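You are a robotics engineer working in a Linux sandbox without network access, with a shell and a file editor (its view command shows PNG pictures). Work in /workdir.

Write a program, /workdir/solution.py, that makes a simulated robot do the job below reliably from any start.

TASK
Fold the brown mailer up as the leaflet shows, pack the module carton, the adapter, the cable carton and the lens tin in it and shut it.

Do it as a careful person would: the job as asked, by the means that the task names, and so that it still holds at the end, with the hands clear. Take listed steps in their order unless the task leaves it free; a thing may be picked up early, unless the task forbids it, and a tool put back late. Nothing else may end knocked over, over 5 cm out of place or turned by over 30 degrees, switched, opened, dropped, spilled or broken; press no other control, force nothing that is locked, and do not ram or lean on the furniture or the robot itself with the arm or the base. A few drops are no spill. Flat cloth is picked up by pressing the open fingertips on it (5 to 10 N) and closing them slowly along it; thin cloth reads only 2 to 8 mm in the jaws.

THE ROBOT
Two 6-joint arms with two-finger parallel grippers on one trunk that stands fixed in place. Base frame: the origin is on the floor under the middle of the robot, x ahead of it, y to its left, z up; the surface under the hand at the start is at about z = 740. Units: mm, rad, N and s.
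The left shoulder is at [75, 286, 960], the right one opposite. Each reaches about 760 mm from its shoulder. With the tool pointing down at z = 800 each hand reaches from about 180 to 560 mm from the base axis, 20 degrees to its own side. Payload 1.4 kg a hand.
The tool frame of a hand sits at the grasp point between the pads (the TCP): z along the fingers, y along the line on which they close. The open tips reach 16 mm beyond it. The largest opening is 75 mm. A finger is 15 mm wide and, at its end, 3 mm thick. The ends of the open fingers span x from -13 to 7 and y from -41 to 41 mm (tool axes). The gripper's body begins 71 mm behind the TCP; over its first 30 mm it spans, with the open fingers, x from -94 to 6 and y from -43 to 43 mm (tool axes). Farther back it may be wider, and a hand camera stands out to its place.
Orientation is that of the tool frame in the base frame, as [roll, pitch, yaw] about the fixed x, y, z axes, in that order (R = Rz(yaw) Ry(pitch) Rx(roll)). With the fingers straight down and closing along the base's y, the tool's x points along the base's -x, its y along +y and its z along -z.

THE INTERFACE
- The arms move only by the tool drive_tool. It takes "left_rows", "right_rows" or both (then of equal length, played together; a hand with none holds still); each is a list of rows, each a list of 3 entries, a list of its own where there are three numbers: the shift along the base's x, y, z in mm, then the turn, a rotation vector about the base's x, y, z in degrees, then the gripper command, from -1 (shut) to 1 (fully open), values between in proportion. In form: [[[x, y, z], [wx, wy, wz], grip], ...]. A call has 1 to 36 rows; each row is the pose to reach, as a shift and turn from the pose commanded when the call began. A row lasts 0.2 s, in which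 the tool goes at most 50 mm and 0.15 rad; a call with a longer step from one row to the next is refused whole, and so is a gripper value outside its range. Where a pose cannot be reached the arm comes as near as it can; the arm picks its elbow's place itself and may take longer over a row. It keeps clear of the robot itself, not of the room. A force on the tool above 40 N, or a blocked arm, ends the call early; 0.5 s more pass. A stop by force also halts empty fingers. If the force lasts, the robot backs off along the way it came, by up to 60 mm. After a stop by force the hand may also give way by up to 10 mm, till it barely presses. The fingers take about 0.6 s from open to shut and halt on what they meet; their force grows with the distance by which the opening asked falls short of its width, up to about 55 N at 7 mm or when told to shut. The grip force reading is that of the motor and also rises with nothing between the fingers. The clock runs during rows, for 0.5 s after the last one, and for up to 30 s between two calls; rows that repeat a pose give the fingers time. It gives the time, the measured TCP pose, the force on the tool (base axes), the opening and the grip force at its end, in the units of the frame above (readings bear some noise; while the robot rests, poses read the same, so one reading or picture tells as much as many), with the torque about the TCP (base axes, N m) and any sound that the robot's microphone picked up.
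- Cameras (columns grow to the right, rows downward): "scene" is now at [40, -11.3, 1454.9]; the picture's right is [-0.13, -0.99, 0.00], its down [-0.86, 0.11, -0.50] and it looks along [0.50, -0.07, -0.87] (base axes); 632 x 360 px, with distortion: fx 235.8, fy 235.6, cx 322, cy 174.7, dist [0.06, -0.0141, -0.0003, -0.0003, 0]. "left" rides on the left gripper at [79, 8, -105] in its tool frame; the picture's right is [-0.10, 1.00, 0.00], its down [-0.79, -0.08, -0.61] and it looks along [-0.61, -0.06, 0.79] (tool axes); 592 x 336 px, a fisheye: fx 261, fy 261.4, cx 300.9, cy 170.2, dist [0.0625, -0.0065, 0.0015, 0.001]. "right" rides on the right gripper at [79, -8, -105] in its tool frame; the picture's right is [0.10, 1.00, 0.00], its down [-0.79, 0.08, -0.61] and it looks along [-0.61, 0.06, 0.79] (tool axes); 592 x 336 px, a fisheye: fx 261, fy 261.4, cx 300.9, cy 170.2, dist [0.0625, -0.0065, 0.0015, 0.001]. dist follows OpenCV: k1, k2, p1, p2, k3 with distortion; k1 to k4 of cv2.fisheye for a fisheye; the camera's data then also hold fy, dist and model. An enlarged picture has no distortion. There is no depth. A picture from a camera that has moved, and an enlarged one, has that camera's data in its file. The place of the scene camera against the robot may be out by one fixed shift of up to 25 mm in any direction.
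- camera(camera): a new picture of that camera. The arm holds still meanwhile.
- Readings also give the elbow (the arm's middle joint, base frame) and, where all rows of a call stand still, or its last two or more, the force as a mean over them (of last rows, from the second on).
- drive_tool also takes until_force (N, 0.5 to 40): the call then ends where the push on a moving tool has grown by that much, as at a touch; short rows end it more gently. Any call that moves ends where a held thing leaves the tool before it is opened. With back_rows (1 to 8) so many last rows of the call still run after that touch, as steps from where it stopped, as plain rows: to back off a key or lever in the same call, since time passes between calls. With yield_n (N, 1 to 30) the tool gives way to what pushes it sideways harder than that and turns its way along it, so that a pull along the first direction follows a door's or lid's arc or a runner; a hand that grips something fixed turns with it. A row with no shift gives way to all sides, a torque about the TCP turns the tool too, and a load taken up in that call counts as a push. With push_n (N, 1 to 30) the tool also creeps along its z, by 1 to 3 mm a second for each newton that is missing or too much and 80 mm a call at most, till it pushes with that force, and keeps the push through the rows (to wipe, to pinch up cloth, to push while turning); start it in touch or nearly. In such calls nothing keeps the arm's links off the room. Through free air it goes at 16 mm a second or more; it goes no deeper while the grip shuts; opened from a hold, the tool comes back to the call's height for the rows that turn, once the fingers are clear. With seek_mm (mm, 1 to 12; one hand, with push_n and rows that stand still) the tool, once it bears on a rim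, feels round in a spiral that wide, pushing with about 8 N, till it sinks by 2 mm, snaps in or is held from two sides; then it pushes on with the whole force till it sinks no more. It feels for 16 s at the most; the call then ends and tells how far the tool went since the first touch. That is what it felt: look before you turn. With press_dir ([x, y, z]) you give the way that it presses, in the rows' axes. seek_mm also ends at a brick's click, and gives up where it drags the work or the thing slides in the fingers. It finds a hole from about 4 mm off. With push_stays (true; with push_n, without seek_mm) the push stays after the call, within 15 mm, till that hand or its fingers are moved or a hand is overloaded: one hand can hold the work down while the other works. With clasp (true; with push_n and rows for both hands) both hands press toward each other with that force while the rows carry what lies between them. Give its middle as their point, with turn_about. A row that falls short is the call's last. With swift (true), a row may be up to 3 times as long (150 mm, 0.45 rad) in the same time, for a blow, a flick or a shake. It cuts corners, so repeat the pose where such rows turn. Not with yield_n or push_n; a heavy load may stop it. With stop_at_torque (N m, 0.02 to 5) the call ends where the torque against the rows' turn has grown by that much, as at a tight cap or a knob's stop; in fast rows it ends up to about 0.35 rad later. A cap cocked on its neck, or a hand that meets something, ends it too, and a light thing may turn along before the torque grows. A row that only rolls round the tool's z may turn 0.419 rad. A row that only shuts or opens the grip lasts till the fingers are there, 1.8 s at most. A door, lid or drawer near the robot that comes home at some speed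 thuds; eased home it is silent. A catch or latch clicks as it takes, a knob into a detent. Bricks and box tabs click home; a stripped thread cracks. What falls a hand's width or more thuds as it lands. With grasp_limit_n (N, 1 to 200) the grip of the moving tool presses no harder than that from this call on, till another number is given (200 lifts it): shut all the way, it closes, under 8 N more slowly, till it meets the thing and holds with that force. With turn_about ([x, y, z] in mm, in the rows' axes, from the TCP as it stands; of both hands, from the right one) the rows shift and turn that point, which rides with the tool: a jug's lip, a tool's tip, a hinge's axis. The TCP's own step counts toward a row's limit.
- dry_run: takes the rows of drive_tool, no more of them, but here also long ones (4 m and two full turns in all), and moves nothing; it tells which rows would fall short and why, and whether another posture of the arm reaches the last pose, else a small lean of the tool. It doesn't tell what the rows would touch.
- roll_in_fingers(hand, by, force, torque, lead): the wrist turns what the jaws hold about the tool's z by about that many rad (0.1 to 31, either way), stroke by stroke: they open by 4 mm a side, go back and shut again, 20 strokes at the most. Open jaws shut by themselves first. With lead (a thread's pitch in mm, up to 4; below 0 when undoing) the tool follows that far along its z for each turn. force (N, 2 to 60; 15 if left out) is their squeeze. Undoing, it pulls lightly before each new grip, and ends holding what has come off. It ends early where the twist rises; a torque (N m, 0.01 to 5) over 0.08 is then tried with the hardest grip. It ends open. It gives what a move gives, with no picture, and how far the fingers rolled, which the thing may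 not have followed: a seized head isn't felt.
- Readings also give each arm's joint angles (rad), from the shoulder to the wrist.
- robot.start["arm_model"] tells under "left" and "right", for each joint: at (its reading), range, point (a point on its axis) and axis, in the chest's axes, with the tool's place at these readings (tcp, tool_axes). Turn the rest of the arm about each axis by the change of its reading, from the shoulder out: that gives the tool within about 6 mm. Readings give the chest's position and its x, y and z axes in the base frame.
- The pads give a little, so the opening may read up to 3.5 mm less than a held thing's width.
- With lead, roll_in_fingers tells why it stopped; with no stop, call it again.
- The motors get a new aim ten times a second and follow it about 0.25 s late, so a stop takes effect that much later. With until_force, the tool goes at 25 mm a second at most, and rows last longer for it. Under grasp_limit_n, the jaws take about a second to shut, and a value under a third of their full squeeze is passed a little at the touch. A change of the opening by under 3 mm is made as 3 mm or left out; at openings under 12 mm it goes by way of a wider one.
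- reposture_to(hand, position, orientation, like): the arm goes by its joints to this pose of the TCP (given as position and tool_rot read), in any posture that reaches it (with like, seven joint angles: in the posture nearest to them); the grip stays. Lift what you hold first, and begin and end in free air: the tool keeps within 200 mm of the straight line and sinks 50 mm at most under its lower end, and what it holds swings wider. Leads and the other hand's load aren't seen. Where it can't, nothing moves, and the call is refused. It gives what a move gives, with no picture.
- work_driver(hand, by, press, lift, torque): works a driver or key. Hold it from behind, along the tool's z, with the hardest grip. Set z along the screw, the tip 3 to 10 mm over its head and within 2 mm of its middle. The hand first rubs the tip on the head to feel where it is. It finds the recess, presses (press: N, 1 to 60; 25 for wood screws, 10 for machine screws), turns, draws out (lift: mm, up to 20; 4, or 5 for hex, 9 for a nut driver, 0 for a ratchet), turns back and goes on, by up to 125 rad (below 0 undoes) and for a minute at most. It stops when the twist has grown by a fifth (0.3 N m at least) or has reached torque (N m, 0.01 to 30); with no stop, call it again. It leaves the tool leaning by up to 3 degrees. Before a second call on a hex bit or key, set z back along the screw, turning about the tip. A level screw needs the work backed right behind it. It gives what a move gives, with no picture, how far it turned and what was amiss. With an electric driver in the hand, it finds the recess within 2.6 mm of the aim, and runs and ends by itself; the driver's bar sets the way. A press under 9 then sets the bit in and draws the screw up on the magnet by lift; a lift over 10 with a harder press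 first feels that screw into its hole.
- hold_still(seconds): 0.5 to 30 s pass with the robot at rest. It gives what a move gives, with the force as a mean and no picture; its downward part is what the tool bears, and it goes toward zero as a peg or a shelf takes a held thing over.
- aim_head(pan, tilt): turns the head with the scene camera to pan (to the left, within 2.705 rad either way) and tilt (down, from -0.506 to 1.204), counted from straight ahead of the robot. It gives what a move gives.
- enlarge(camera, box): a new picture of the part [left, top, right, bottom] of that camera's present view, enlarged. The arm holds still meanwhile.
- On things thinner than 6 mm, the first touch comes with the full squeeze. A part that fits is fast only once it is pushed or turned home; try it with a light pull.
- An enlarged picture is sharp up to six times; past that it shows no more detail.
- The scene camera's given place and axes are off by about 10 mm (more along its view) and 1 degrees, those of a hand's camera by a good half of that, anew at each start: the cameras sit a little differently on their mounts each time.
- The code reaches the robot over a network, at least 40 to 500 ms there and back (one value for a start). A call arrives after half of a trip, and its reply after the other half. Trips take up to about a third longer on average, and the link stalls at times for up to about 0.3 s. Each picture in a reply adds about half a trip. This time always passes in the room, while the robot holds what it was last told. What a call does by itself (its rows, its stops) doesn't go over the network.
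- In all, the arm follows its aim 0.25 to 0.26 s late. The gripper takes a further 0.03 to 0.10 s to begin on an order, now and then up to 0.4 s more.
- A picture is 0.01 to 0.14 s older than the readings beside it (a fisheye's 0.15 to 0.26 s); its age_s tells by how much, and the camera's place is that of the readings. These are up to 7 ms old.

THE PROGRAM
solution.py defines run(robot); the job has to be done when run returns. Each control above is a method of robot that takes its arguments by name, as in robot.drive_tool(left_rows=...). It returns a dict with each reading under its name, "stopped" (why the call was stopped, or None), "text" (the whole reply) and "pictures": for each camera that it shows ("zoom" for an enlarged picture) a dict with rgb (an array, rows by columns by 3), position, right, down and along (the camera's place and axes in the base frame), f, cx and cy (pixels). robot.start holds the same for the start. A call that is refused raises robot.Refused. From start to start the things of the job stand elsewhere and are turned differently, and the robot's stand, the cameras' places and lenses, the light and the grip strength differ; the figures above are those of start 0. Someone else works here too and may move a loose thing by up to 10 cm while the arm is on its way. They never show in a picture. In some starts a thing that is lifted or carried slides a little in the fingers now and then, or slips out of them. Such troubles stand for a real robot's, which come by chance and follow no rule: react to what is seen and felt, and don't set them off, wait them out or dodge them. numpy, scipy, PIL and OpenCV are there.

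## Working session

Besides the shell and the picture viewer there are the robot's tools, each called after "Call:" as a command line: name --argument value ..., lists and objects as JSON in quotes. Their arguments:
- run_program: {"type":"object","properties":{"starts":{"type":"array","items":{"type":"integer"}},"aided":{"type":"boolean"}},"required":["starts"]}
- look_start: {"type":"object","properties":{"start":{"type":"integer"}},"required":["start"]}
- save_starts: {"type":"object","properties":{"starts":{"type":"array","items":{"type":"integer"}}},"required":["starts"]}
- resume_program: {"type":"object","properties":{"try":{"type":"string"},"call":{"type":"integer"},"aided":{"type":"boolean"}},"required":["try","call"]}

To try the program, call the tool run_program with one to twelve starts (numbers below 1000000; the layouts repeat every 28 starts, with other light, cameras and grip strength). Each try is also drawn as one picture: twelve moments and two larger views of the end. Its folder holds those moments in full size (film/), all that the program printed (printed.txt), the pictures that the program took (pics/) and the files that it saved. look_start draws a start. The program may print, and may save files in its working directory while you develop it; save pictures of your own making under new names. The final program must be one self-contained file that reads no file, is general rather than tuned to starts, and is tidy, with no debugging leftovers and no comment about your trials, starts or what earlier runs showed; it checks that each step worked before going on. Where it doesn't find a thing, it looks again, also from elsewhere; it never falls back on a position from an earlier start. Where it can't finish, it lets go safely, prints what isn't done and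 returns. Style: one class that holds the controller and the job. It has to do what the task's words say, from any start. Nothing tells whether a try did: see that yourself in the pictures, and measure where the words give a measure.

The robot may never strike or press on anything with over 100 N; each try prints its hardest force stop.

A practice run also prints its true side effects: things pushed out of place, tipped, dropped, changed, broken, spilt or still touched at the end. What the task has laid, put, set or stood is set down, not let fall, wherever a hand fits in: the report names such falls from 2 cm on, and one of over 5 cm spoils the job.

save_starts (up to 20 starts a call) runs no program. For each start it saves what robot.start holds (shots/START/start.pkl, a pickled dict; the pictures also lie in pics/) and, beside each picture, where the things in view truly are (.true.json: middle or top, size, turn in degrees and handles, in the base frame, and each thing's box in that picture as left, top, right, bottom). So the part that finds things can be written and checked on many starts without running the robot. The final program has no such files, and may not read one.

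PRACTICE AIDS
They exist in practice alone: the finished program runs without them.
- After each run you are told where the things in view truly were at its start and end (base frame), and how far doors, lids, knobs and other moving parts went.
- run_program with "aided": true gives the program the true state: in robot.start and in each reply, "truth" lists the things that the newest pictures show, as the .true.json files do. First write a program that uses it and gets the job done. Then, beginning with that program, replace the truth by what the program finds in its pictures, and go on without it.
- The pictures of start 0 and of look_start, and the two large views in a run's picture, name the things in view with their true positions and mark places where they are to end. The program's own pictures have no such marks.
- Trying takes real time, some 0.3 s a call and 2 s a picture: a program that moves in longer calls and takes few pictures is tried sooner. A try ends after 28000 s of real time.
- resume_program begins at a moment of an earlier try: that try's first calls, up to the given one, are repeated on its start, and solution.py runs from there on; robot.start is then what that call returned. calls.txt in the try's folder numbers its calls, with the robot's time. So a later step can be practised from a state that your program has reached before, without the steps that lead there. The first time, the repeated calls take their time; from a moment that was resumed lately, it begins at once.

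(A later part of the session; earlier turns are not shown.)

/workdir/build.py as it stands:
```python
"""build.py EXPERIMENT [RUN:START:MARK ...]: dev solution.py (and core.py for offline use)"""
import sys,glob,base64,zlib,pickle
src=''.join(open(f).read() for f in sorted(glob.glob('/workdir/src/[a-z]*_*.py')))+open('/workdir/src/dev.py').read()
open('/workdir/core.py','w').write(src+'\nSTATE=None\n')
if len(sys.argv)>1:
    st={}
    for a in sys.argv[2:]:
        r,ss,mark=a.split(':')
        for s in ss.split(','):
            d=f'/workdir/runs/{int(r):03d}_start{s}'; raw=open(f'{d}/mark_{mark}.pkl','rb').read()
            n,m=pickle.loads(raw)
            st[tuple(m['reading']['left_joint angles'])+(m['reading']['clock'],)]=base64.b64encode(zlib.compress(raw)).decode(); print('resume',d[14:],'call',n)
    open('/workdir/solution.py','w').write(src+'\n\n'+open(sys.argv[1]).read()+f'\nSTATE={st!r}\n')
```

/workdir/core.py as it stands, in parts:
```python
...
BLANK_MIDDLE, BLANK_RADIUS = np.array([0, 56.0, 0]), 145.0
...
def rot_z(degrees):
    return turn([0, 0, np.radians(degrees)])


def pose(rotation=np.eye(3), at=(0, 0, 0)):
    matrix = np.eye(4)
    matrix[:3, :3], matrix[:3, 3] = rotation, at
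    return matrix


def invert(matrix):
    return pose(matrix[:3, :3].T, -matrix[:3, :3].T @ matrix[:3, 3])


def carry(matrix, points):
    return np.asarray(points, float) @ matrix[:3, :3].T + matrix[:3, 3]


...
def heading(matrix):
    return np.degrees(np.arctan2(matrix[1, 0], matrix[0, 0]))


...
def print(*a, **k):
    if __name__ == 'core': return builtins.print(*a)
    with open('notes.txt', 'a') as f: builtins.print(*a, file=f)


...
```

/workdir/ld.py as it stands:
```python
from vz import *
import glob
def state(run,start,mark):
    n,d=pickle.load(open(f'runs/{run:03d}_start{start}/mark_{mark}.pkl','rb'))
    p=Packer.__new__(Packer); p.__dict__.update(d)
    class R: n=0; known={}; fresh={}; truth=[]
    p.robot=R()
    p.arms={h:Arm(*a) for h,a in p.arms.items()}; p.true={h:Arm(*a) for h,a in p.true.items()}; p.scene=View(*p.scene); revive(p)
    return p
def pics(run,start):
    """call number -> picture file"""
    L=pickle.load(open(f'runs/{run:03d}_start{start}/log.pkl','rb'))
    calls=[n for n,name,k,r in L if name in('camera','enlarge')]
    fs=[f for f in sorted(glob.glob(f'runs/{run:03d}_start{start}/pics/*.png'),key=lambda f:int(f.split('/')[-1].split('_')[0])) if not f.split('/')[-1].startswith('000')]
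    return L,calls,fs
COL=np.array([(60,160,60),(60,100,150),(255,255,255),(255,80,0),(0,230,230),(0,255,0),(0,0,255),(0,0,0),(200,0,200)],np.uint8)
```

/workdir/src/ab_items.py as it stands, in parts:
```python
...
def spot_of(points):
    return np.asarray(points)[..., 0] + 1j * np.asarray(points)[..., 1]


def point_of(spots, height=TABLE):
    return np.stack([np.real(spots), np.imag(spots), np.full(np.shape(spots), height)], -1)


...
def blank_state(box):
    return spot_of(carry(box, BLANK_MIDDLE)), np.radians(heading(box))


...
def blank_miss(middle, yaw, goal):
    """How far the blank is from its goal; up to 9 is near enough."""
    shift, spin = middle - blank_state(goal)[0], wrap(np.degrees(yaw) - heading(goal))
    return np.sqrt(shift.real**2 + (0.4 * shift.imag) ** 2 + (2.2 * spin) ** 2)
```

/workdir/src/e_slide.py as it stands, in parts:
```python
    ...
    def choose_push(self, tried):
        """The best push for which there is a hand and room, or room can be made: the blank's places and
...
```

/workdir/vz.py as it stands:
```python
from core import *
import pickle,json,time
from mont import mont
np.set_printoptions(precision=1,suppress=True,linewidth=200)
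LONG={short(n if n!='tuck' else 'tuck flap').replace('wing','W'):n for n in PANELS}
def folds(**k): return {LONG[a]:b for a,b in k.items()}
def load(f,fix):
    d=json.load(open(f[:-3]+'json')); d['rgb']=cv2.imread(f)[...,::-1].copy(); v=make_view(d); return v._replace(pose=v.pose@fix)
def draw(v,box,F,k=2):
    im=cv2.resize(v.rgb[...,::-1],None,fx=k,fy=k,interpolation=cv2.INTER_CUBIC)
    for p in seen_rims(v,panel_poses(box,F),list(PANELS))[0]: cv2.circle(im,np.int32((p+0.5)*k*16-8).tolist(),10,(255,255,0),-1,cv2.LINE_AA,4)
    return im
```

```bash
cd /workdir && python3 build.py && cat > t41.py <<'EOF'
from ld import *
import time
p=state(96,126,'ready')
print(p.home[:2,3], p.box[:2,3], heading(p.box), blank_miss(*blank_state(p.box),p.home))
for d in [(8,0,0),(0,9,0),(0,-9,0),(-8,0,0),(0,0,3),(3,3,-3)]:
    p.box=p.home@pose(rot_z(d[2]),(d[0],d[1],0))
    tried=[]
    out=[]
    for k in range(5):
        t=time.time()
        try:
            places,tips,hand,rot,astray,banned=p.choose_push(tried)
        except Trouble as e:
            out.append(str(e)); break
        tried.append(spot_of(carry(invert(p.box), point_of(tips[0])) - BLANK_MIDDLE))
        out.append(f"{hand[0]} land{np.round(tried[-1])} len{abs(tips[-1]-tips[1]):.0f} ->{blank_miss(*blank_state(places[-1]),p.home):.0f} {astray} {time.time()-t:.1f}s")
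    print(d, round(blank_miss(*blank_state(p.box),p.home)), out)
EOF
python3 t41.py; sed -n 160,215p src/ab_items.py
```

```text
[416.5  17.5] [412.3  11. ] -90.36953722312064 5.040143774360767
(8, 0, 0) 3 ['r land(161+24j) len8 ->1 [] 0.4s', 'r land(236-26j) len8 ->1 [] 0.4s', 'r land(233-64j) len15 ->4 [] 0.3s', 'l land(-188-123j) len25 ->13 [] 0.5s', 'r land(207-122j) len25 ->13 [] 0.3s']
(0, 9, 0) 9 ['r land(128+163j) len8 ->4 [] 0.7s', 'l land(-128+163j) len8 ->4 [] 0.7s', 'r land(141+61j) len15 ->6 [] 0.4s', 'l land(-233-48j) len25 ->11 [] 0.3s', 'l land(-161+24j) len25 ->10 [] 0.3s']
(0, -9, 0) 9 ['l land(-188-123j) len8 ->6 [] 0.3s', 'r land(188-123j) len8 ->6 [] 0.3s', 'r land(236-26j) len15 ->8 [] 0.3s', 'l land(-233-64j) len25 ->9 [] 0.3s', 'r land(233-64j) len25 ->9 [] 0.2s']
(-8, 0, 0) 3 ['l land(-161+24j) len8 ->1 [] 0.3s', 'l land(-236-26j) len8 ->1 [] 0.4s', 'l land(-233-64j) len15 ->4 [] 0.3s', 'r land(188-123j) len25 ->13 [] 0.6s', 'l land(-207-122j) len25 ->13 [] 0.3s']
(0, 0, 3) 7 ['r land(161-136j) len8 ->4 [] 0.4s', 'l land(-207-122j) len8 ->4 [] 0.6s', 'r land(236-86j) len15 ->4 [] 0.3s', 'l land(-161+24j) len25 ->9 [] 0.3s', 'r land(233-48j) len25 ->8 [] 0.3s']
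(3, 3, -3) 8 ['l land(-207+10j) len15 ->3 [] 0.4s', 'r land(151+117j) len15 ->4 [] 0.7s', 'l land(-161-136j) len15 ->4 [] 0.4s', 'l land(-236-86j) len25 ->6 [] 0.3s', 'l land(-233-47j) len25 ->7 [] 0.3s']
def spot_of(points):
    return np.asarray(points)[..., 0] + 1j * np.asarray(points)[..., 1]


def point_of(spots, height=TABLE):
    return np.stack([np.real(spots), np.imag(spots), np.full(np.shape(spots), height)], -1)


def make_pushes():
    """Ways to push with a fingertip on a straight piece of the blank's rim: where the tip lands, where
    it bears, and the blank's shift and turn along the way, as friction all over its face makes them."""
    def distance(point):
        return -cv2.pointPolygonTest(np.float32(OUTLINE), point[:2].tolist(), True)

    rows, shares = [], np.linspace(0, 1, 7)
    for point, along, outward in zip(*outline_marks(OUTLINE, 17)):
        if all(13 < distance(point + 15 * outward + side * along) < 16.5 for side in (-8, 0, 8)):
            contact, out = spot_of(point - BLANK_MIDDLE), spot_of(outward)
            for slant, length in product((-0.4, 0, 0.4), (8, 15, 25, 40, 60, 90, 130, 180, 250)):
                force = -out * np.exp(1j * slant)
                spin = (np.conj(contact) * force).imag / BLANK_RADIUS**2
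                way = shares * length / abs(force + 1j * spin * contact)
                rows.append((contact + 15 * out, contact + 5 * out, length,
                             force * way * np.exp(0.5j * spin * way) * np.sinc(spin * way / (2 * np.pi)), spin * way))
    return Push(*map(np.array, zip(*rows)))


PUSHES = make_pushes()


def blank_state(box):
    return spot_of(carry(box, BLANK_MIDDLE)), np.radians(heading(box))


def blank_at(middle, yaw):
    return pose(rot_z(np.degrees(yaw)), point_of(middle, TABLE + CARD / 2)) @ pose(at=-BLANK_MIDDLE)


def pushed(middle, yaw, stages):
    """The blank's middle and yaw and the fingertip's place at these stages of every push."""
    middles, yaws = middle + np.exp(1j * yaw) * PUSHES.shift[:, stages], yaw + PUSHES.turn[:, stages]
    return middles, yaws, middles + np.exp(1j * yaws) * PUSHES.bearing[:, None]


def blank_miss(middle, yaw, goal):
    """How far the blank is from its goal; up to 9 is near enough."""
    shift, spin = middle - blank_state(goal)[0], wrap(np.degrees(yaw) - heading(goal))
    return np.sqrt(shift.real**2 + (0.4 * shift.imag) ** 2 + (2.2 * spin) ** 2)
```

```bash
cd /workdir && python3 final.py && python3 -m py_compile solution.py
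```

```text
lines 2277 over 120: 0 False False
```

Call:
run_program --starts '[200,201,202,203,204,205,206,207,208,209,210,211]'

```text
start 200: the program ran to its end; ended at 1007 s after 437 calls; force stops 0; side effects: none; picture: runs/097_start200/film.png
truly, at the start (base frame, mm): brown mailer middle [469.0, -13.0, 741.0], turned -95.0 degrees; module carton middle [560.0, 412.0, 752.0], turned -91.0 degrees; brown mailer inside top [473.0, -14.0, 743.0], turned -95.0 degrees; adapter middle [460.0, 298.0, 749.0], turned -128.0 degrees; cable carton middle [516.0, -383.0, 748.0], turned 75.0 degrees; lens tin middle [606.0, -279.0, 750.0], turned -121.0 degrees; brown mailer right front ear middle [374.0, -125.0, 741.0], turned to -0.0 degrees (shut 90.0, open 0.0); brown mailer left front ear middle [395.0, 113.0, 741.0], turned to -0.0 degrees (shut 90.0, open 0.0); brown mailer right wall top middle [454.0, -173.0, 741.0], turned to 0.0 degrees (shut 90.0, open 0.0); brown mailer right outer wall middle [457.0, -140.0, 741.0], turned to -0.0 degrees (shut 90.0, open 0.0); brown mailer right inner wall middle [451.0, -204.0, 741.0], turned to 0.0 degrees (shut 90.0, open 0.0); brown mailer left inner wall middle [486.0, 177.0, 741.0], turned to 0.0 degrees (shut 90.0, open 0.0); brown mailer left wall top middle [483.0, 146.0, 741.0], turned to 0.0 degrees (shut 90.0, open 0.0); brown mailer left outer wall middle [480.0, 114.0, 741.0], turned to -0.0 degrees (shut 90.0, open 0.0); brown mailer front wall middle [384.0, -6.0, 741.0], turned to 0.0 degrees (shut 90.0, open 0.0); brown mailer right back ear middle [542.0, -140.0, 741.0], turned to 0.0 degrees (shut 90.0, open 0.0)
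truly, at the end (base frame, mm): brown mailer middle [429.0, 1.0, 741.0], turned -89.0 degrees; adapter middle [413.0, 30.0, 752.0], turned 0.0 degrees; power lead middle [455.0, 507.0, 742.0]; power lead middle [455.0, 602.0, 742.0]; brown mailer left wall top middle [428.0, 96.0, 800.0], turned to 90.0 degrees (shut 90.0, open 0.0); brown mailer left front ear middle [396.0, 95.0, 770.0], turned to 89.5 degrees (shut 90.0, open 0.0); brown mailer right wall top middle [431.0, -95.0, 800.0], turned to 82.4 degrees (shut 90.0, open 0.0); brown mailer right front ear middle [399.0, -95.0, 770.0], turned to 89.5 degrees (shut 90.0, open 0.0); brown mailer left outer wall middle [428.0, 99.0, 771.0], turned to 89.6 degrees (shut 90.0, open 0.0); power plug middle [569.0, 483.0, 746.0], turned -90.0 degrees; brown mailer right outer wall middle [431.0, -98.0, 771.0], turned to 89.6 degrees (shut 90.0, open 0.0); brown mailer left inner wall middle [428.0, 93.0, 771.0], turned to 90.4 degrees (shut 90.0, open 0.0); brown mailer right inner wall middle [431.0, -91.0, 772.0], turned to 96.9 degrees (shut 90.0, open 0.0); brown mailer left lid wing middle [428.0, 84.0, 776.0], turned to 99.6 degrees (shut 90.0, open 0.0); brown mailer right lid wing middle [431.0, -83.0, 776.0], turned to 99.9 degrees (shut 90.0, open 0.0); power plug middle [569.0, 532.0, 746.0], turned -90.0 degrees
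truly, parts that move: brown mailer right front ear turns from 90 (shut) to 0 (open) degrees: -0 at the start, -14.9 to 148.4 on the way, 89.5 at the end; brown mailer left front ear turns from 90 (shut) to 0 (open) degrees: -0 at the start, -14.9 to 150 on the way, 89.5 at the end; brown mailer right wall top turns from 90 (shut) to 0 (open) degrees: 0 at the start, 0 to 115.2 on the way, 82.4 at the end; brown mailer right outer wall turns from 90 (shut) to 0 (open) degrees: -0 at the start, -0 to 90.4 on the way, 89.6 at the end; brown mailer right inner wall turns from 90 (shut) to 0 (open) degrees: 0 at the start, -1.5 to 108.7 on the way, 96.9 at the end; brown mailer left inner wall turns from 90 (shut) to 0 (open) degrees: 0 at the start, -0.7 to 108.3 on the way, 90.4 at the end; brown mailer left wall top turns from 90 (shut) to 0 (open) degrees: 0 at the start, 0 to 114.3 on the way, 90 at the end; brown mailer left outer wall turns from 90 (shut) to 0 (open) degrees: -0 at the start, -0 to 90.5 on the way, 89.6 at the end
The mailer is folded, packed and shut.

start 201: the program ran to its end; ended at 1219 s after 508 calls; force stops 0; side effects: none; picture: runs/097_start201/film.png
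truly, at the start (base frame, mm): brown mailer middle [468.0, 42.0, 741.0], turned 162.0 degrees; module carton middle [527.0, 389.0, 752.0], turned -85.0 degrees; brown mailer inside top [467.0, 38.0, 743.0], turned 162.0 degrees; adapter middle [626.0, 237.0, 749.0], turned 63.0 degrees; cable carton middle [334.0, -318.0, 748.0], turned -13.0 degrees; lens tin middle [512.0, -352.0, 750.0], turned 46.0 degrees; power lead middle [405.0, 507.0, 742.0]; power lead middle [405.0, 602.0, 742.0]; brown mailer right lid wing middle [313.0, -88.0, 741.0], turned to 0.0 degrees (shut 90.0, open 0.0); brown mailer tuck flap middle [392.0, -196.0, 741.0], turned to -0.0 degrees (shut 90.0, open 0.0); brown mailer lid middle [417.0, -120.0, 741.0], turned to -0.0 degrees (shut 90.0, open 0.0); brown mailer right back ear middle [328.0, -3.0, 741.0], turned to 0.0 degrees (shut 90.0, open 0.0); power plug middle [519.0, 532.0, 746.0], turned -90.0 degrees; power plug middle [519.0, 483.0, 746.0], turned -90.0 degrees; power plug middle [519.0, 578.0, 746.0], turned -90.0 degrees; brown mailer back wall middle [442.0, -40.0, 741.0], turned to -0.0 degrees (shut 90.0, open 0.0)
truly, at the end (base frame, mm): brown mailer middle [426.0, -10.0, 741.0], turned -87.0 degrees; adapter middle [405.0, 18.0, 752.0], turned -179.0 degrees; power lead middle [405.0, 507.0, 742.0]; power lead middle [405.0, 602.0, 742.0]; power plug middle [519.0, 483.0, 746.0], turned -90.0 degrees; power plug middle [519.0, 532.0, 746.0], turned -90.0 degrees; brown mailer right wall top middle [431.0, -105.0, 800.0], turned to 84.2 degrees (shut 90.0, open 0.0); brown mailer right front ear middle [399.0, -107.0, 769.0], turned to 89.5 degrees (shut 90.0, open 0.0); brown mailer right outer wall middle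 [431.0, -109.0, 771.0], turned to 89.5 degrees (shut 90.0, open 0.0); power plug middle [519.0, 578.0, 746.0], turned -90.0 degrees; brown mailer right inner wall middle [431.0, -102.0, 772.0], turned to 95.0 degrees (shut 90.0, open 0.0); brown mailer right lid wing middle [431.0, -94.0, 776.0], turned to 99.7 degrees (shut 90.0, open 0.0); brown mailer left wall top middle [420.0, 85.0, 800.0], turned to 89.4 degrees (shut 90.0, open 0.0); brown mailer left front ear middle [389.0, 83.0, 769.0], turned to 89.5 degrees (shut 90.0, open 0.0); brown mailer left outer wall middle [420.0, 88.0, 771.0], turned to 89.6 degrees (shut 90.0, open 0.0); brown mailer left inner wall middle [420.0, 81.0, 771.0], turned to 91.0 degrees (shut 90.0, open 0.0)
truly, parts that move: brown mailer right lid wing turns from 90 (shut) to 0 (open) degrees: 0 at the start, -1 to 172 on the way, 99.7 at the end; brown mailer tuck flap turns from 90 (shut) to 0 (open) degrees: -0 at the start, -0.5 to 115 on the way, 88 at the end; brown mailer lid turns from 90 (shut) to 0 (open) degrees: -0 at the start, -9.2 to 91.5 on the way, 91.5 at the end; brown mailer right back ear turns from 90 (shut) to 0 (open) degrees: 0 at the start, -4.8 to 157.8 on the way, 89.5 at the end; brown mailer back wall turns from 90 (shut) to 0 (open) degrees: -0 at the start, -0.1 to 143.8 on the way, 90.9 at the end; brown mailer right front ear turns from 90 (shut) to 0 (open) degrees: -0 at the start, -14.6 to 149.1 on the way, 89.5 at the end; brown mailer right inner wall turns from 90 (shut) to 0 (open) degrees: -0 at the start, -0 to 108.6 on the way, 95 at the end; brown mailer right wall top turns from 90 (shut) to 0 (open) degrees: -0 at the start, -0 to 112.4 on the way, 84.2 at the end
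The mailer is folded, packed and shut.

start 202: the program ran to its end; ended at 950 s after 496 calls; force stops 0; side effects: none; picture: runs/097_start202/film.png
truly, at the start (base frame, mm): brown mailer middle [472.0, -78.0, 741.0], turned -90.0 degrees; module carton middle [427.0, 249.0, 752.0], turned -25.0 degrees; brown mailer inside top [476.0, -78.0, 743.0], turned -90.0 degrees; adapter middle [521.0, 197.0, 749.0], turned 169.0 degrees; cable carton middle [583.0, -457.0, 748.0], turned 169.0 degrees; lens tin middle [603.0, -331.0, 750.0], turned -129.0 degrees; brown mailer left front ear middle [388.0, 42.0, 741.0], turned to -0.0 degrees (shut 90.0, open 0.0); brown mailer left inner wall middle [471.0, 114.0, 741.0], turned to 0.0 degrees (shut 90.0, open 0.0); brown mailer left wall top middle [472.0, 82.0, 741.0], turned to 0.0 degrees (shut 90.0, open 0.0); brown mailer left outer wall middle [472.0, 50.0, 741.0], turned to -0.0 degrees (shut 90.0, open 0.0); brown mailer front wall middle [387.0, -78.0, 741.0], turned to 0.0 degrees (shut 90.0, open 0.0); brown mailer left back ear middle [556.0, 43.0, 741.0], turned to 0.0 degrees (shut 90.0, open 0.0); brown mailer back wall middle [558.0, -77.0, 741.0], turned to -0.0 degrees (shut 90.0, open 0.0); brown mailer right inner wall middle [473.0, -269.0, 741.0], turned to 0.0 degrees (shut 90.0, open 0.0); brown mailer right front ear middle [388.0, -198.0, 741.0], turned to -0.0 degrees (shut 90.0, open 0.0); power lead middle [455.0, 407.0, 742.0]
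truly, at the end (base frame, mm): brown mailer middle [424.0, -7.0, 741.0], turned -87.0 degrees; adapter middle [399.0, 22.0, 752.0], turned 3.0 degrees; cable carton middle [453.0, -45.0, 751.0], turned 3.0 degrees; lens tin middle [415.0, -46.0, 753.0], turned -127.0 degrees; power lead middle [455.0, 407.0, 742.0]; power lead middle [455.0, 502.0, 742.0]; brown mailer right wall top middle [429.0, -102.0, 800.0], turned to 85.1 degrees (shut 90.0, open 0.0); brown mailer right front ear middle [397.0, -104.0, 769.0], turned to 89.5 degrees (shut 90.0, open 0.0); power plug middle [569.0, 383.0, 746.0], turned -90.0 degrees; power plug middle [569.0, 432.0, 746.0], turned -90.0 degrees; brown mailer right outer wall middle [429.0, -106.0, 771.0], turned to 89.5 degrees (shut 90.0, open 0.0); brown mailer left wall top middle [419.0, 88.0, 799.0], turned to 91.5 degrees (shut 90.0, open 0.0); brown mailer left front ear middle [387.0, 86.0, 769.0], turned to 89.5 degrees (shut 90.0, open 0.0); power plug middle [569.0, 478.0, 746.0], turned -90.0 degrees; brown mailer right inner wall middle [429.0, -99.0, 772.0], turned to 94.2 degrees (shut 90.0, open 0.0); brown mailer right lid wing middle [429.0, -91.0, 776.0], turned to 98.9 degrees (shut 90.0, open 0.0)
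truly, parts that move: brown mailer left front ear turns from 90 (shut) to 0 (open) degrees: -0 at the start, -15 to 147.3 on the way, 89.5 at the end; brown mailer left inner wall turns from 90 (shut) to 0 (open) degrees: 0 at the start, -2 to 108.3 on the way, 88.9 at the end; brown mailer left wall top turns from 90 (shut) to 0 (open) degrees: 0 at the start, 0 to 113.6 on the way, 91.5 at the end; brown mailer left outer wall turns from 90 (shut) to 0 (open) degrees: -0 at the start, -0 to 90.5 on the way, 89.6 at the end; brown mailer front wall turns from 90 (shut) to 0 (open) degrees: 0 at the start, -0.1 to 142 on the way, 89.5 at the end; brown mailer left back ear turns from 90 (shut) to 0 (open) degrees: 0 at the start, -28.3 to 155.8 on the way, 89.5 at the end; brown mailer back wall turns from 90 (shut) to 0 (open) degrees: -0 at the start, -0 to 148.4 on the way, 90.9 at the end; brown mailer right inner wall turns from 90 (shut) to 0 (open) degrees: 0 at the start, -1.2 to 108.7 on the way, 94.2 at the end
The mailer is folded, packed and shut.

start 203: the program ran to its end; ended at 996 s after 505 calls; force stops 0; side effects: none; picture: runs/097_start203/film.png
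truly, at the start (base frame, mm): brown mailer middle [457.0, -149.0, 741.0], turned -82.0 degrees; module carton middle [434.0, 144.0, 752.0], turned 95.0 degrees; brown mailer inside top [461.0, -148.0, 743.0], turned -82.0 degrees; adapter middle [546.0, 165.0, 749.0], turned -14.0 degrees; cable carton middle [726.0, -362.0, 748.0], turned -165.0 degrees; lens tin middle [604.0, -345.0, 750.0], turned -71.0 degrees; brown mailer left inner wall middle [430.0, 41.0, 741.0], turned to 0.0 degrees (shut 90.0, open 0.0); brown mailer left wall top middle [434.0, 10.0, 741.0], turned to 0.0 degrees (shut 90.0, open 0.0); brown mailer left front ear middle [357.0, -42.0, 741.0], turned to -0.0 degrees (shut 90.0, open 0.0); brown mailer left outer wall middle [439.0, -22.0, 741.0], turned to -0.0 degrees (shut 90.0, open 0.0); brown mailer left back ear middle [523.0, -18.0, 741.0], turned to 0.0 degrees (shut 90.0, open 0.0); brown mailer front wall middle [372.0, -161.0, 741.0], turned to 0.0 degrees (shut 90.0, open 0.0); power lead middle [455.0, 357.0, 742.0]; brown mailer left lid wing middle [610.0, -18.0, 741.0], turned to 0.0 degrees (shut 90.0, open 0.0); brown mailer back wall middle [542.0, -137.0, 741.0], turned to -0.0 degrees (shut 90.0, open 0.0); brown mailer right inner wall middle [483.0, -338.0, 741.0], turned to 0.0 degrees (shut 90.0, open 0.0)
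truly, at the end (base frame, mm): brown mailer middle [419.0, -6.0, 741.0], turned -90.0 degrees; adapter middle [397.0, 24.0, 752.0], turned 176.0 degrees; power lead middle [455.0, 357.0, 742.0]; power lead middle [455.0, 452.0, 742.0]; brown mailer right wall top middle [419.0, -101.0, 800.0], turned to 84.6 degrees (shut 90.0, open 0.0); power plug middle [569.0, 382.0, 746.0], turned -90.0 degrees; power plug middle [569.0, 428.0, 746.0], turned -90.0 degrees; brown mailer right front ear middle [387.0, -101.0, 769.0], turned to 89.5 degrees (shut 90.0, open 0.0); brown mailer left wall top middle [418.0, 89.0, 799.0], turned to 90.8 degrees (shut 90.0, open 0.0); power plug middle [569.0, 333.0, 746.0], turned -90.0 degrees; power plug middle [569.0, 477.0, 746.0], turned -90.0 degrees; brown mailer left front ear middle [386.0, 89.0, 769.0], turned to 89.5 degrees (shut 90.0, open 0.0); brown mailer right outer wall middle [419.0, -105.0, 771.0], turned to 89.5 degrees (shut 90.0, open 0.0); brown mailer right inner wall middle [419.0, -98.0, 772.0], turned to 94.6 degrees (shut 90.0, open 0.0); brown mailer left outer wall middle [418.0, 92.0, 771.0], turned to 89.6 degrees (shut 90.0, open 0.0); brown mailer right lid wing middle [420.0, -90.0, 776.0], turned to 99.0 degrees (shut 90.0, open 0.0)
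truly, parts that move: brown mailer left inner wall turns from 90 (shut) to 0 (open) degrees: 0 at the start, -1.7 to 108.8 on the way, 89.6 at the end; brown mailer left wall top turns from 90 (shut) to 0 (open) degrees: 0 at the start, 0 to 113 on the way, 90.8 at the end; brown mailer left front ear turns from 90 (shut) to 0 (open) degrees: -0 at the start, -17.9 to 147.2 on the way, 89.5 at the end; brown mailer left outer wall turns from 90 (shut) to 0 (open) degrees: -0 at the start, -0 to 90.5 on the way, 89.6 at the end; brown mailer left back ear turns from 90 (shut) to 0 (open) degrees: 0 at the start, -20.5 to 155.7 on the way, 89.5 at the end; brown mailer front wall turns from 90 (shut) to 0 (open) degrees: 0 at the start, -0.1 to 142.8 on the way, 89.5 at the end; brown mailer left lid wing turns from 90 (shut) to 0 (open) degrees: 0 at the start, -1.3 to 172 on the way, 99 at the end; brown mailer back wall turns from 90 (shut) to 0 (open) degrees: -0 at the start, -0 to 145.3 on the way, 90.9 at the end
shutting the lid: the tuck flap has sprung back
The mailer is folded, packed and shut.

start 204: the program ran to its end; ended at 937 s after 486 calls; force stops 0; side effects: none; picture: runs/097_start204/film.png
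truly, at the start (base frame, mm): brown mailer middle [427.0, -63.0, 741.0], turned -66.0 degrees; module carton middle [479.0, 312.0, 752.0], turned -51.0 degrees; brown mailer inside top [431.0, -62.0, 743.0], turned -66.0 degrees; adapter middle [631.0, 172.0, 749.0], turned -152.0 degrees; cable carton middle [369.0, -303.0, 748.0], turned -142.0 degrees; lens tin middle [554.0, -407.0, 750.0], turned 12.0 degrees; power lead middle [405.0, 502.0, 742.0]; power lead middle [405.0, 407.0, 742.0]; power plug middle [519.0, 478.0, 746.0], turned -90.0 degrees; power plug middle [519.0, 527.0, 746.0], turned -90.0 degrees; power plug middle [519.0, 432.0, 746.0], turned -90.0 degrees; power plug middle [519.0, 575.0, 746.0], turned -90.0 degrees; power plug middle [519.0, 383.0, 746.0], turned -90.0 degrees; brown mailer front wall middle [350.0, -98.0, 741.0], turned to 0.0 degrees (shut 90.0, open 0.0); brown mailer right front ear middle [400.0, -207.0, 741.0], turned to -0.0 degrees (shut 90.0, open 0.0); brown mailer left front ear middle [301.0, 11.0, 741.0], turned to -0.0 degrees (shut 90.0, open 0.0)
truly, at the end (base frame, mm): brown mailer middle [373.0, 7.0, 741.0], turned -91.0 degrees; adapter middle [354.0, 37.0, 752.0], turned -1.0 degrees; lens tin middle [360.0, -29.0, 753.0], turned 27.0 degrees; power lead middle [405.0, 407.0, 742.0]; power lead middle [405.0, 502.0, 742.0]; power plug middle [519.0, 383.0, 746.0], turned -90.0 degrees; power plug middle [519.0, 432.0, 746.0], turned -90.0 degrees; power plug middle [519.0, 478.0, 746.0], turned -90.0 degrees; brown mailer left wall top middle [375.0, 103.0, 800.0], turned to 85.7 degrees (shut 90.0, open 0.0); brown mailer left front ear middle [343.0, 103.0, 769.0], turned to 89.5 degrees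 (shut 90.0, open 0.0); power plug middle [519.0, 527.0, 746.0], turned -90.0 degrees; brown mailer left outer wall middle [375.0, 106.0, 771.0], turned to 89.5 degrees (shut 90.0, open 0.0); brown mailer right wall top middle [372.0, -88.0, 800.0], turned to 81.7 degrees (shut 90.0, open 0.0); brown mailer left inner wall middle [375.0, 99.0, 772.0], turned to 93.6 degrees (shut 90.0, open 0.0); brown mailer right front ear middle [340.0, -87.0, 769.0], turned to 89.5 degrees (shut 90.0, open 0.0); brown mailer left lid wing middle [376.0, 91.0, 776.0], turned to 98.7 degrees (shut 90.0, open 0.0)
truly, parts that move: brown mailer front wall turns from 90 (shut) to 0 (open) degrees: 0 at the start, 0 to 142.5 on the way, 89.5 at the end; brown mailer right front ear turns from 90 (shut) to 0 (open) degrees: -0 at the start, -17.2 to 147.4 on the way, 89.5 at the end; brown mailer left front ear turns from 90 (shut) to 0 (open) degrees: -0 at the start, -17.2 to 147.9 on the way, 89.5 at the end; brown mailer right inner wall turns from 90 (shut) to 0 (open) degrees: 0 at the start, -1.7 to 107.9 on the way, 97.5 at the end; brown mailer right wall top turns from 90 (shut) to 0 (open) degrees: 0 at the start, 0 to 112.2 on the way, 81.7 at the end; brown mailer right outer wall turns from 90 (shut) to 0 (open) degrees: -0 at the start, -0 to 90.4 on the way, 89.6 at the end; brown mailer left inner wall turns from 90 (shut) to 0 (open) degrees: 0 at the start, -1.8 to 109.6 on the way, 93.6 at the end; brown mailer left wall top turns from 90 (shut) to 0 (open) degrees: 0 at the start, 0 to 112.7 on the way, 85.7 at the end
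packing the adapter: the hand cannot get at the adapter
The mailer is folded, packed and shut.

start 205: the program ran to its end; ended at 943 s after 470 calls; force stops 0; side effects: none; picture: runs/097_start205/film.png
truly, at the start (base frame, mm): brown mailer middle [463.0, 132.0, 741.0], turned -103.0 degrees; module carton middle [468.0, 423.0, 752.0], turned -69.0 degrees; brown mailer inside top [467.0, 131.0, 743.0], turned -103.0 degrees; adapter middle [640.0, 330.0, 749.0], turned -134.0 degrees; cable carton middle [614.0, -194.0, 748.0], turned -68.0 degrees; lens tin middle [389.0, -272.0, 750.0], turned 19.0 degrees; brown mailer left front ear middle [407.0, 267.0, 741.0], turned to -0.0 degrees (shut 90.0, open 0.0); brown mailer front wall middle [380.0, 151.0, 741.0], turned to 0.0 degrees (shut 90.0, open 0.0); brown mailer right front ear middle [355.0, 34.0, 741.0], turned to -0.0 degrees (shut 90.0, open 0.0); brown mailer right inner wall middle [421.0, -55.0, 741.0], turned to 0.0 degrees (shut 90.0, open 0.0); brown mailer right wall top middle [428.0, -24.0, 741.0], turned to 0.0 degrees (shut 90.0, open 0.0); brown mailer right outer wall middle [435.0, 8.0, 741.0], turned to -0.0 degrees (shut 90.0, open 0.0); brown mailer left outer wall middle [491.0, 257.0, 741.0], turned to -0.0 degrees (shut 90.0, open 0.0); brown mailer left wall top middle [498.0, 288.0, 741.0], turned to 0.0 degrees (shut 90.0, open 0.0); brown mailer left inner wall middle [505.0, 319.0, 741.0], turned to 0.0 degrees (shut 90.0, open 0.0); brown mailer right back ear middle [519.0, -3.0, 741.0], turned to 0.0 degrees (shut 90.0, open 0.0)
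truly, at the end (base frame, mm): brown mailer middle [421.0, 26.0, 741.0], turned -89.0 degrees; adapter middle [403.0, 56.0, 752.0], turned -179.0 degrees; power lead middle [455.0, 558.0, 742.0]; brown mailer left wall top middle [419.0, 121.0, 799.0], turned to 91.5 degrees (shut 90.0, open 0.0); brown mailer left front ear middle [387.0, 120.0, 769.0], turned to 89.5 degrees (shut 90.0, open 0.0); brown mailer left outer wall middle [419.0, 124.0, 771.0], turned to 89.6 degrees (shut 90.0, open 0.0); brown mailer left inner wall middle [419.0, 118.0, 771.0], turned to 88.8 degrees (shut 90.0, open 0.0); brown mailer left lid wing middle [420.0, 109.0, 776.0], turned to 99.2 degrees (shut 90.0, open 0.0); power lead middle [455.0, 653.0, 742.0]; brown mailer right wall top middle [423.0, -69.0, 800.0], turned to 84.5 degrees (shut 90.0, open 0.0); brown mailer right front ear middle [391.0, -70.0, 769.0], turned to 89.5 degrees (shut 90.0, open 0.0); brown mailer right outer wall middle [423.0, -73.0, 771.0], turned to 89.5 degrees (shut 90.0, open 0.0); brown mailer right inner wall middle [423.0, -65.0, 772.0], turned to 94.8 degrees (shut 90.0, open 0.0); power plug middle [569.0, 534.0, 746.0], turned -90.0 degrees; brown mailer right lid wing middle [423.0, -58.0, 776.0], turned to 99.1 degrees (shut 90.0, open 0.0); power plug middle [569.0, 582.0, 746.0], turned -90.0 degrees
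truly, parts that move: brown mailer left front ear turns from 90 (shut) to 0 (open) degrees: -0 at the start, -16.1 to 148.6 on the way, 89.5 at the end; brown mailer front wall turns from 90 (shut) to 0 (open) degrees: 0 at the start, -0.1 to 142.1 on the way, 89.5 at the end; brown mailer right front ear turns from 90 (shut) to 0 (open) degrees: -0 at the start, -16.1 to 147.2 on the way, 89.5 at the end; brown mailer right inner wall turns from 90 (shut) to 0 (open) degrees: 0 at the start, -1.7 to 99.6 on the way, 94.8 at the end; brown mailer right wall top turns from 90 (shut) to 0 (open) degrees: 0 at the start, 0 to 115.2 on the way, 84.5 at the end; brown mailer right outer wall turns from 90 (shut) to 0 (open) degrees: -0 at the start, -0 to 90.4 on the way, 89.5 at the end; brown mailer left outer wall turns from 90 (shut) to 0 (open) degrees: -0 at the start, -0 to 90.5 on the way, 89.6 at the end; brown mailer left wall top turns from 90 (shut) to 0 (open) degrees: 0 at the start, -0.1 to 115.6 on the way, 91.5 at the end
The mailer is folded, packed and shut.

start 206: the program ran to its end; ended at 1197 s after 535 calls; force stops 0; side effects: none; picture: runs/097_start206/film.png
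truly, at the start (base frame, mm): brown mailer middle [388.0, -138.0, 741.0], turned -92.0 degrees; module carton middle [289.0, 73.0, 752.0], turned 165.0 degrees; brown mailer inside top [392.0, -138.0, 743.0], turned -92.0 degrees; adapter middle [425.0, 251.0, 749.0], turned 145.0 degrees; cable carton middle [478.0, -383.0, 748.0], turned -80.0 degrees; lens tin middle [605.0, -340.0, 750.0], turned -90.0 degrees; brown mailer right front ear middle [300.0, -255.0, 741.0], turned to -0.0 degrees (shut 90.0, open 0.0); brown mailer right outer wall middle [384.0, -265.0, 741.0], turned to -0.0 degrees (shut 90.0, open 0.0); brown mailer right wall top middle [383.0, -298.0, 741.0], turned to 0.0 degrees (shut 90.0, open 0.0); brown mailer right inner wall middle [382.0, -329.0, 741.0], turned to 0.0 degrees (shut 90.0, open 0.0); brown mailer front wall middle [303.0, -135.0, 741.0], turned to 0.0 degrees (shut 90.0, open 0.0); brown mailer left front ear middle [308.0, -15.0, 741.0], turned to -0.0 degrees (shut 90.0, open 0.0); brown mailer right back ear middle [469.0, -260.0, 741.0], turned to 0.0 degrees (shut 90.0, open 0.0); brown mailer left inner wall middle [395.0, 54.0, 741.0], turned to 0.0 degrees (shut 90.0, open 0.0); brown mailer left wall top middle [394.0, 22.0, 741.0], turned to 0.0 degrees (shut 90.0, open 0.0); brown mailer left outer wall middle [393.0, -10.0, 741.0], turned to -0.0 degrees (shut 90.0, open 0.0)
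truly, at the end (base frame, mm): brown mailer middle [394.0, -17.0, 741.0], turned -88.0 degrees; adapter middle [371.0, 12.0, 752.0], turned -180.0 degrees; power lead middle [355.0, 357.0, 742.0]; power lead middle [355.0, 452.0, 742.0]; power plug middle [469.0, 382.0, 746.0], turned -90.0 degrees; power plug middle [469.0, 428.0, 746.0], turned -90.0 degrees; power plug middle [469.0, 333.0, 746.0], turned -90.0 degrees; power plug middle [469.0, 477.0, 746.0], turned -90.0 degrees; power plug middle [469.0, 525.0, 746.0], turned -90.0 degrees; brown mailer right wall top middle [397.0, -112.0, 800.0], turned to 82.9 degrees (shut 90.0, open 0.0); brown mailer right front ear middle [365.0, -113.0, 769.0], turned to 89.5 degrees (shut 90.0, open 0.0); brown mailer right outer wall middle [397.0, -116.0, 771.0], turned to 89.6 degrees (shut 90.0, open 0.0); brown mailer right inner wall middle [397.0, -108.0, 772.0], turned to 96.4 degrees (shut 90.0, open 0.0); brown mailer right lid wing middle [398.0, -100.0, 776.0], turned to 99.9 degrees (shut 90.0, open 0.0); brown mailer left wall top middle [392.0, 78.0, 799.0], turned to 92.9 degrees (shut 90.0, open 0.0); brown mailer left front ear middle [360.0, 77.0, 769.0], turned to 89.5 degrees (shut 90.0, open 0.0)
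truly, parts that move: brown mailer right front ear turns from 90 (shut) to 0 (open) degrees: -0 at the start, -17.3 to 148.1 on the way, 89.5 at the end; brown mailer right outer wall turns from 90 (shut) to 0 (open) degrees: -0 at the start, -0 to 90.4 on the way, 89.6 at the end; brown mailer right wall top turns from 90 (shut) to 0 (open) degrees: 0 at the start, 0 to 113.5 on the way, 82.9 at the end; brown mailer right inner wall turns from 90 (shut) to 0 (open) degrees: 0 at the start, -0.9 to 109.4 on the way, 96.4 at the end; brown mailer front wall turns from 90 (shut) to 0 (open) degrees: 0 at the start, 0 to 142.5 on the way, 89.5 at the end; brown mailer left front ear turns from 90 (shut) to 0 (open) degrees: -0 at the start, -17.3 to 147.6 on the way, 89.5 at the end; brown mailer right back ear turns from 90 (shut) to 0 (open) degrees: 0 at the start, -28.1 to 157.4 on the way, 89.5 at the end; brown mailer left inner wall turns from 90 (shut) to 0 (open) degrees: 0 at the start, -2.2 to 109.2 on the way, 87.4 at the end
moving the module carton: the module carton is no longer where it was
raising the front wall: the right hand has missed the card
The mailer is folded, packed and shut.

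start 207: the program ran to its end; ended at 1027 s after 492 calls; force stops 0; side effects: none; picture: runs/097_start207/film.png
truly, at the start (base frame, mm): brown mailer middle [473.0, -18.0, 741.0], turned -66.0 degrees; module carton middle [517.0, 203.0, 752.0], turned 148.0 degrees; brown mailer inside top [477.0, -16.0, 743.0], turned -66.0 degrees; adapter middle [624.0, 375.0, 749.0], turned -36.0 degrees; cable carton middle [542.0, -405.0, 748.0], turned -18.0 degrees; lens tin middle [715.0, -155.0, 750.0], turned -31.0 degrees; power lead middle [455.0, 552.0, 742.0]; power lead middle [455.0, 457.0, 742.0]; brown mailer right front ear middle [445.0, -161.0, 741.0], turned to -0.0 degrees (shut 90.0, open 0.0); brown mailer front wall middle [395.0, -53.0, 741.0], turned to 0.0 degrees (shut 90.0, open 0.0); power plug middle [569.0, 528.0, 746.0], turned -90.0 degrees; power plug middle [569.0, 482.0, 746.0], turned -90.0 degrees; power plug middle [569.0, 577.0, 746.0], turned -90.0 degrees; power plug middle [569.0, 433.0, 746.0], turned -90.0 degrees; power plug middle [569.0, 625.0, 746.0], turned -90.0 degrees; brown mailer left front ear middle [347.0, 57.0, 741.0], turned to -0.0 degrees (shut 90.0, open 0.0)
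truly, at the end (base frame, mm): brown mailer middle [427.0, -8.0, 741.0], turned -91.0 degrees; adapter middle [409.0, 22.0, 752.0], turned -1.0 degrees; cable carton middle [451.0, -47.0, 751.0], turned -3.0 degrees; lens tin middle [413.0, -46.0, 753.0], turned -47.0 degrees; power lead middle [455.0, 457.0, 742.0]; power lead middle [455.0, 552.0, 742.0]; brown mailer right wall top middle [424.0, -104.0, 800.0], turned to 82.4 degrees (shut 90.0, open 0.0); brown mailer right front ear middle [392.0, -103.0, 769.0], turned to 89.5 degrees (shut 90.0, open 0.0); brown mailer right outer wall middle [424.0, -107.0, 771.0], turned to 89.6 degrees (shut 90.0, open 0.0); brown mailer right inner wall middle [424.0, -100.0, 772.0], turned to 96.9 degrees (shut 90.0, open 0.0); power plug middle [569.0, 433.0, 746.0], turned -90.0 degrees; brown mailer right lid wing middle [425.0, -92.0, 776.0], turned to 99.5 degrees (shut 90.0, open 0.0); power plug middle [569.0, 482.0, 746.0], turned -90.0 degrees; brown mailer left wall top middle [429.0, 87.0, 799.0], turned to 94.0 degrees (shut 90.0, open 0.0); brown mailer left front ear middle [397.0, 87.0, 769.0], turned to 89.5 degrees (shut 90.0, open 0.0); power plug middle [569.0, 528.0, 746.0], turned -90.0 degrees
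truly, parts that move: brown mailer right front ear turns from 90 (shut) to 0 (open) degrees: -0 at the start, -14.1 to 148.6 on the way, 89.5 at the end; brown mailer front wall turns from 90 (shut) to 0 (open) degrees: 0 at the start, 0 to 141.6 on the way, 89.3 at the end; brown mailer left front ear turns from 90 (shut) to 0 (open) degrees: -0 at the start, -14.1 to 146.2 on the way, 89.5 at the end; brown mailer left inner wall turns from 90 (shut) to 0 (open) degrees: 0 at the start, -1.2 to 109.7 on the way, 86.4 at the end; brown mailer left wall top turns from 90 (shut) to 0 (open) degrees: 0 at the start, 0 to 112.9 on the way, 94 at the end; brown mailer right inner wall turns from 90 (shut) to 0 (open) degrees: 0 at the start, -2.5 to 109.5 on the way, 96.9 at the end; brown mailer right wall top turns from 90 (shut) to 0 (open) degrees: 0 at the start, -0.5 to 112.8 on the way, 82.4 at the end; brown mailer left outer wall turns from 90 (shut) to 0 (open) degrees: -0 at the start, -0 to 90.5 on the way, 89.6 at the end
moving the lens tin: the lens tin is no longer where it was
The mailer is folded, packed and shut.

start 208: the program ran to its end; ended at 1107 s after 499 calls; force stops 0; side effects: none; picture: runs/097_start208/film.png
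truly, at the start (base frame, mm): brown mailer middle [468.0, -203.0, 741.0], turned -28.0 degrees; module carton middle [370.0, 248.0, 752.0], turned 118.0 degrees; brown mailer inside top [470.0, -199.0, 743.0], turned -28.0 degrees; adapter middle [593.0, 324.0, 749.0], turned 85.0 degrees; cable carton middle [667.0, -380.0, 748.0], turned -92.0 degrees; lens tin middle [345.0, -362.0, 750.0], turned -92.0 degrees; brown mailer left lid wing middle [451.0, -2.0, 741.0], turned to 0.0 degrees (shut 90.0, open 0.0); brown mailer left back ear middle [401.0, -73.0, 741.0], turned to 0.0 degrees (shut 90.0, open 0.0); brown mailer left inner wall middle [298.0, -114.0, 741.0], turned to 0.0 degrees (shut 90.0, open 0.0); brown mailer left wall top middle [326.0, -129.0, 741.0], turned to 0.0 degrees (shut 90.0, open 0.0); brown mailer left outer wall middle [355.0, -144.0, 741.0], turned to -0.0 degrees (shut 90.0, open 0.0); brown mailer lid middle [547.0, -53.0, 741.0], turned to -0.0 degrees (shut 90.0, open 0.0); brown mailer tuck flap middle [584.0, 18.0, 741.0], turned to -0.0 degrees (shut 90.0, open 0.0); brown mailer back wall middle [508.0, -127.0, 741.0], turned to -0.0 degrees (shut 90.0, open 0.0); brown mailer left front ear middle [323.0, -222.0, 741.0], turned to -0.0 degrees (shut 90.0, open 0.0); power lead middle [405.0, 407.0, 742.0]
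truly, at the end (base frame, mm): brown mailer middle [430.0, -3.0, 741.0], turned -85.0 degrees; adapter middle [410.0, 25.0, 752.0], turned -177.0 degrees; power lead middle [405.0, 407.0, 742.0]; power lead middle [405.0, 502.0, 742.0]; power plug middle [519.0, 383.0, 746.0], turned -90.0 degrees; power plug middle [519.0, 432.0, 746.0], turned -90.0 degrees; power plug middle [519.0, 478.0, 746.0], turned -90.0 degrees; power plug middle [519.0, 527.0, 746.0], turned -90.0 degrees; power plug middle [519.0, 575.0, 746.0], turned -90.0 degrees; brown mailer right wall top middle [438.0, -98.0, 800.0], turned to 83.4 degrees (shut 90.0, open 0.0); brown mailer right front ear middle [407.0, -101.0, 769.0], turned to 89.5 degrees (shut 90.0, open 0.0); brown mailer left wall top middle [421.0, 92.0, 800.0], turned to 90.2 degrees (shut 90.0, open 0.0); brown mailer left front ear middle [389.0, 89.0, 769.0], turned to 89.5 degrees (shut 90.0, open 0.0); brown mailer right outer wall middle [439.0, -101.0, 771.0], turned to 89.6 degrees (shut 90.0, open 0.0); brown mailer left outer wall middle [420.0, 95.0, 771.0], turned to 89.6 degrees (shut 90.0, open 0.0); brown mailer right inner wall middle [438.0, -94.0, 772.0], turned to 95.8 degrees (shut 90.0, open 0.0)
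truly, parts that move: brown mailer left lid wing turns from 90 (shut) to 0 (open) degrees: 0 at the start, -0.9 to 172 on the way, 99.4 at the end; brown mailer left back ear turns from 90 (shut) to 0 (open) degrees: 0 at the start, -19.7 to 153.8 on the way, 89.5 at the end; brown mailer left inner wall turns from 90 (shut) to 0 (open) degrees: 0 at the start, -1.3 to 109.5 on the way, 90.2 at the end; brown mailer left wall top turns from 90 (shut) to 0 (open) degrees: 0 at the start, 0 to 121.8 on the way, 90.2 at the end; brown mailer left outer wall turns from 90 (shut) to 0 (open) degrees: -0 at the start, -0 to 90.5 on the way, 89.6 at the end; brown mailer lid turns from 90 (shut) to 0 (open) degrees: -0 at the start, -8 to 91.5 on the way, 91.5 at the end; brown mailer tuck flap turns from 90 (shut) to 0 (open) degrees: -0 at the start, -0.4 to 116.3 on the way, 88.1 at the end; brown mailer back wall turns from 90 (shut) to 0 (open) degrees: -0 at the start, -0 to 145 on the way, 90.9 at the end
raising the front wall: the right hand has missed the card
The mailer is folded, packed and shut.

start 209: the program ran to its end; ended at 1122 s after 581 calls; force stops 0; side effects: none; picture: runs/097_start209/film.png
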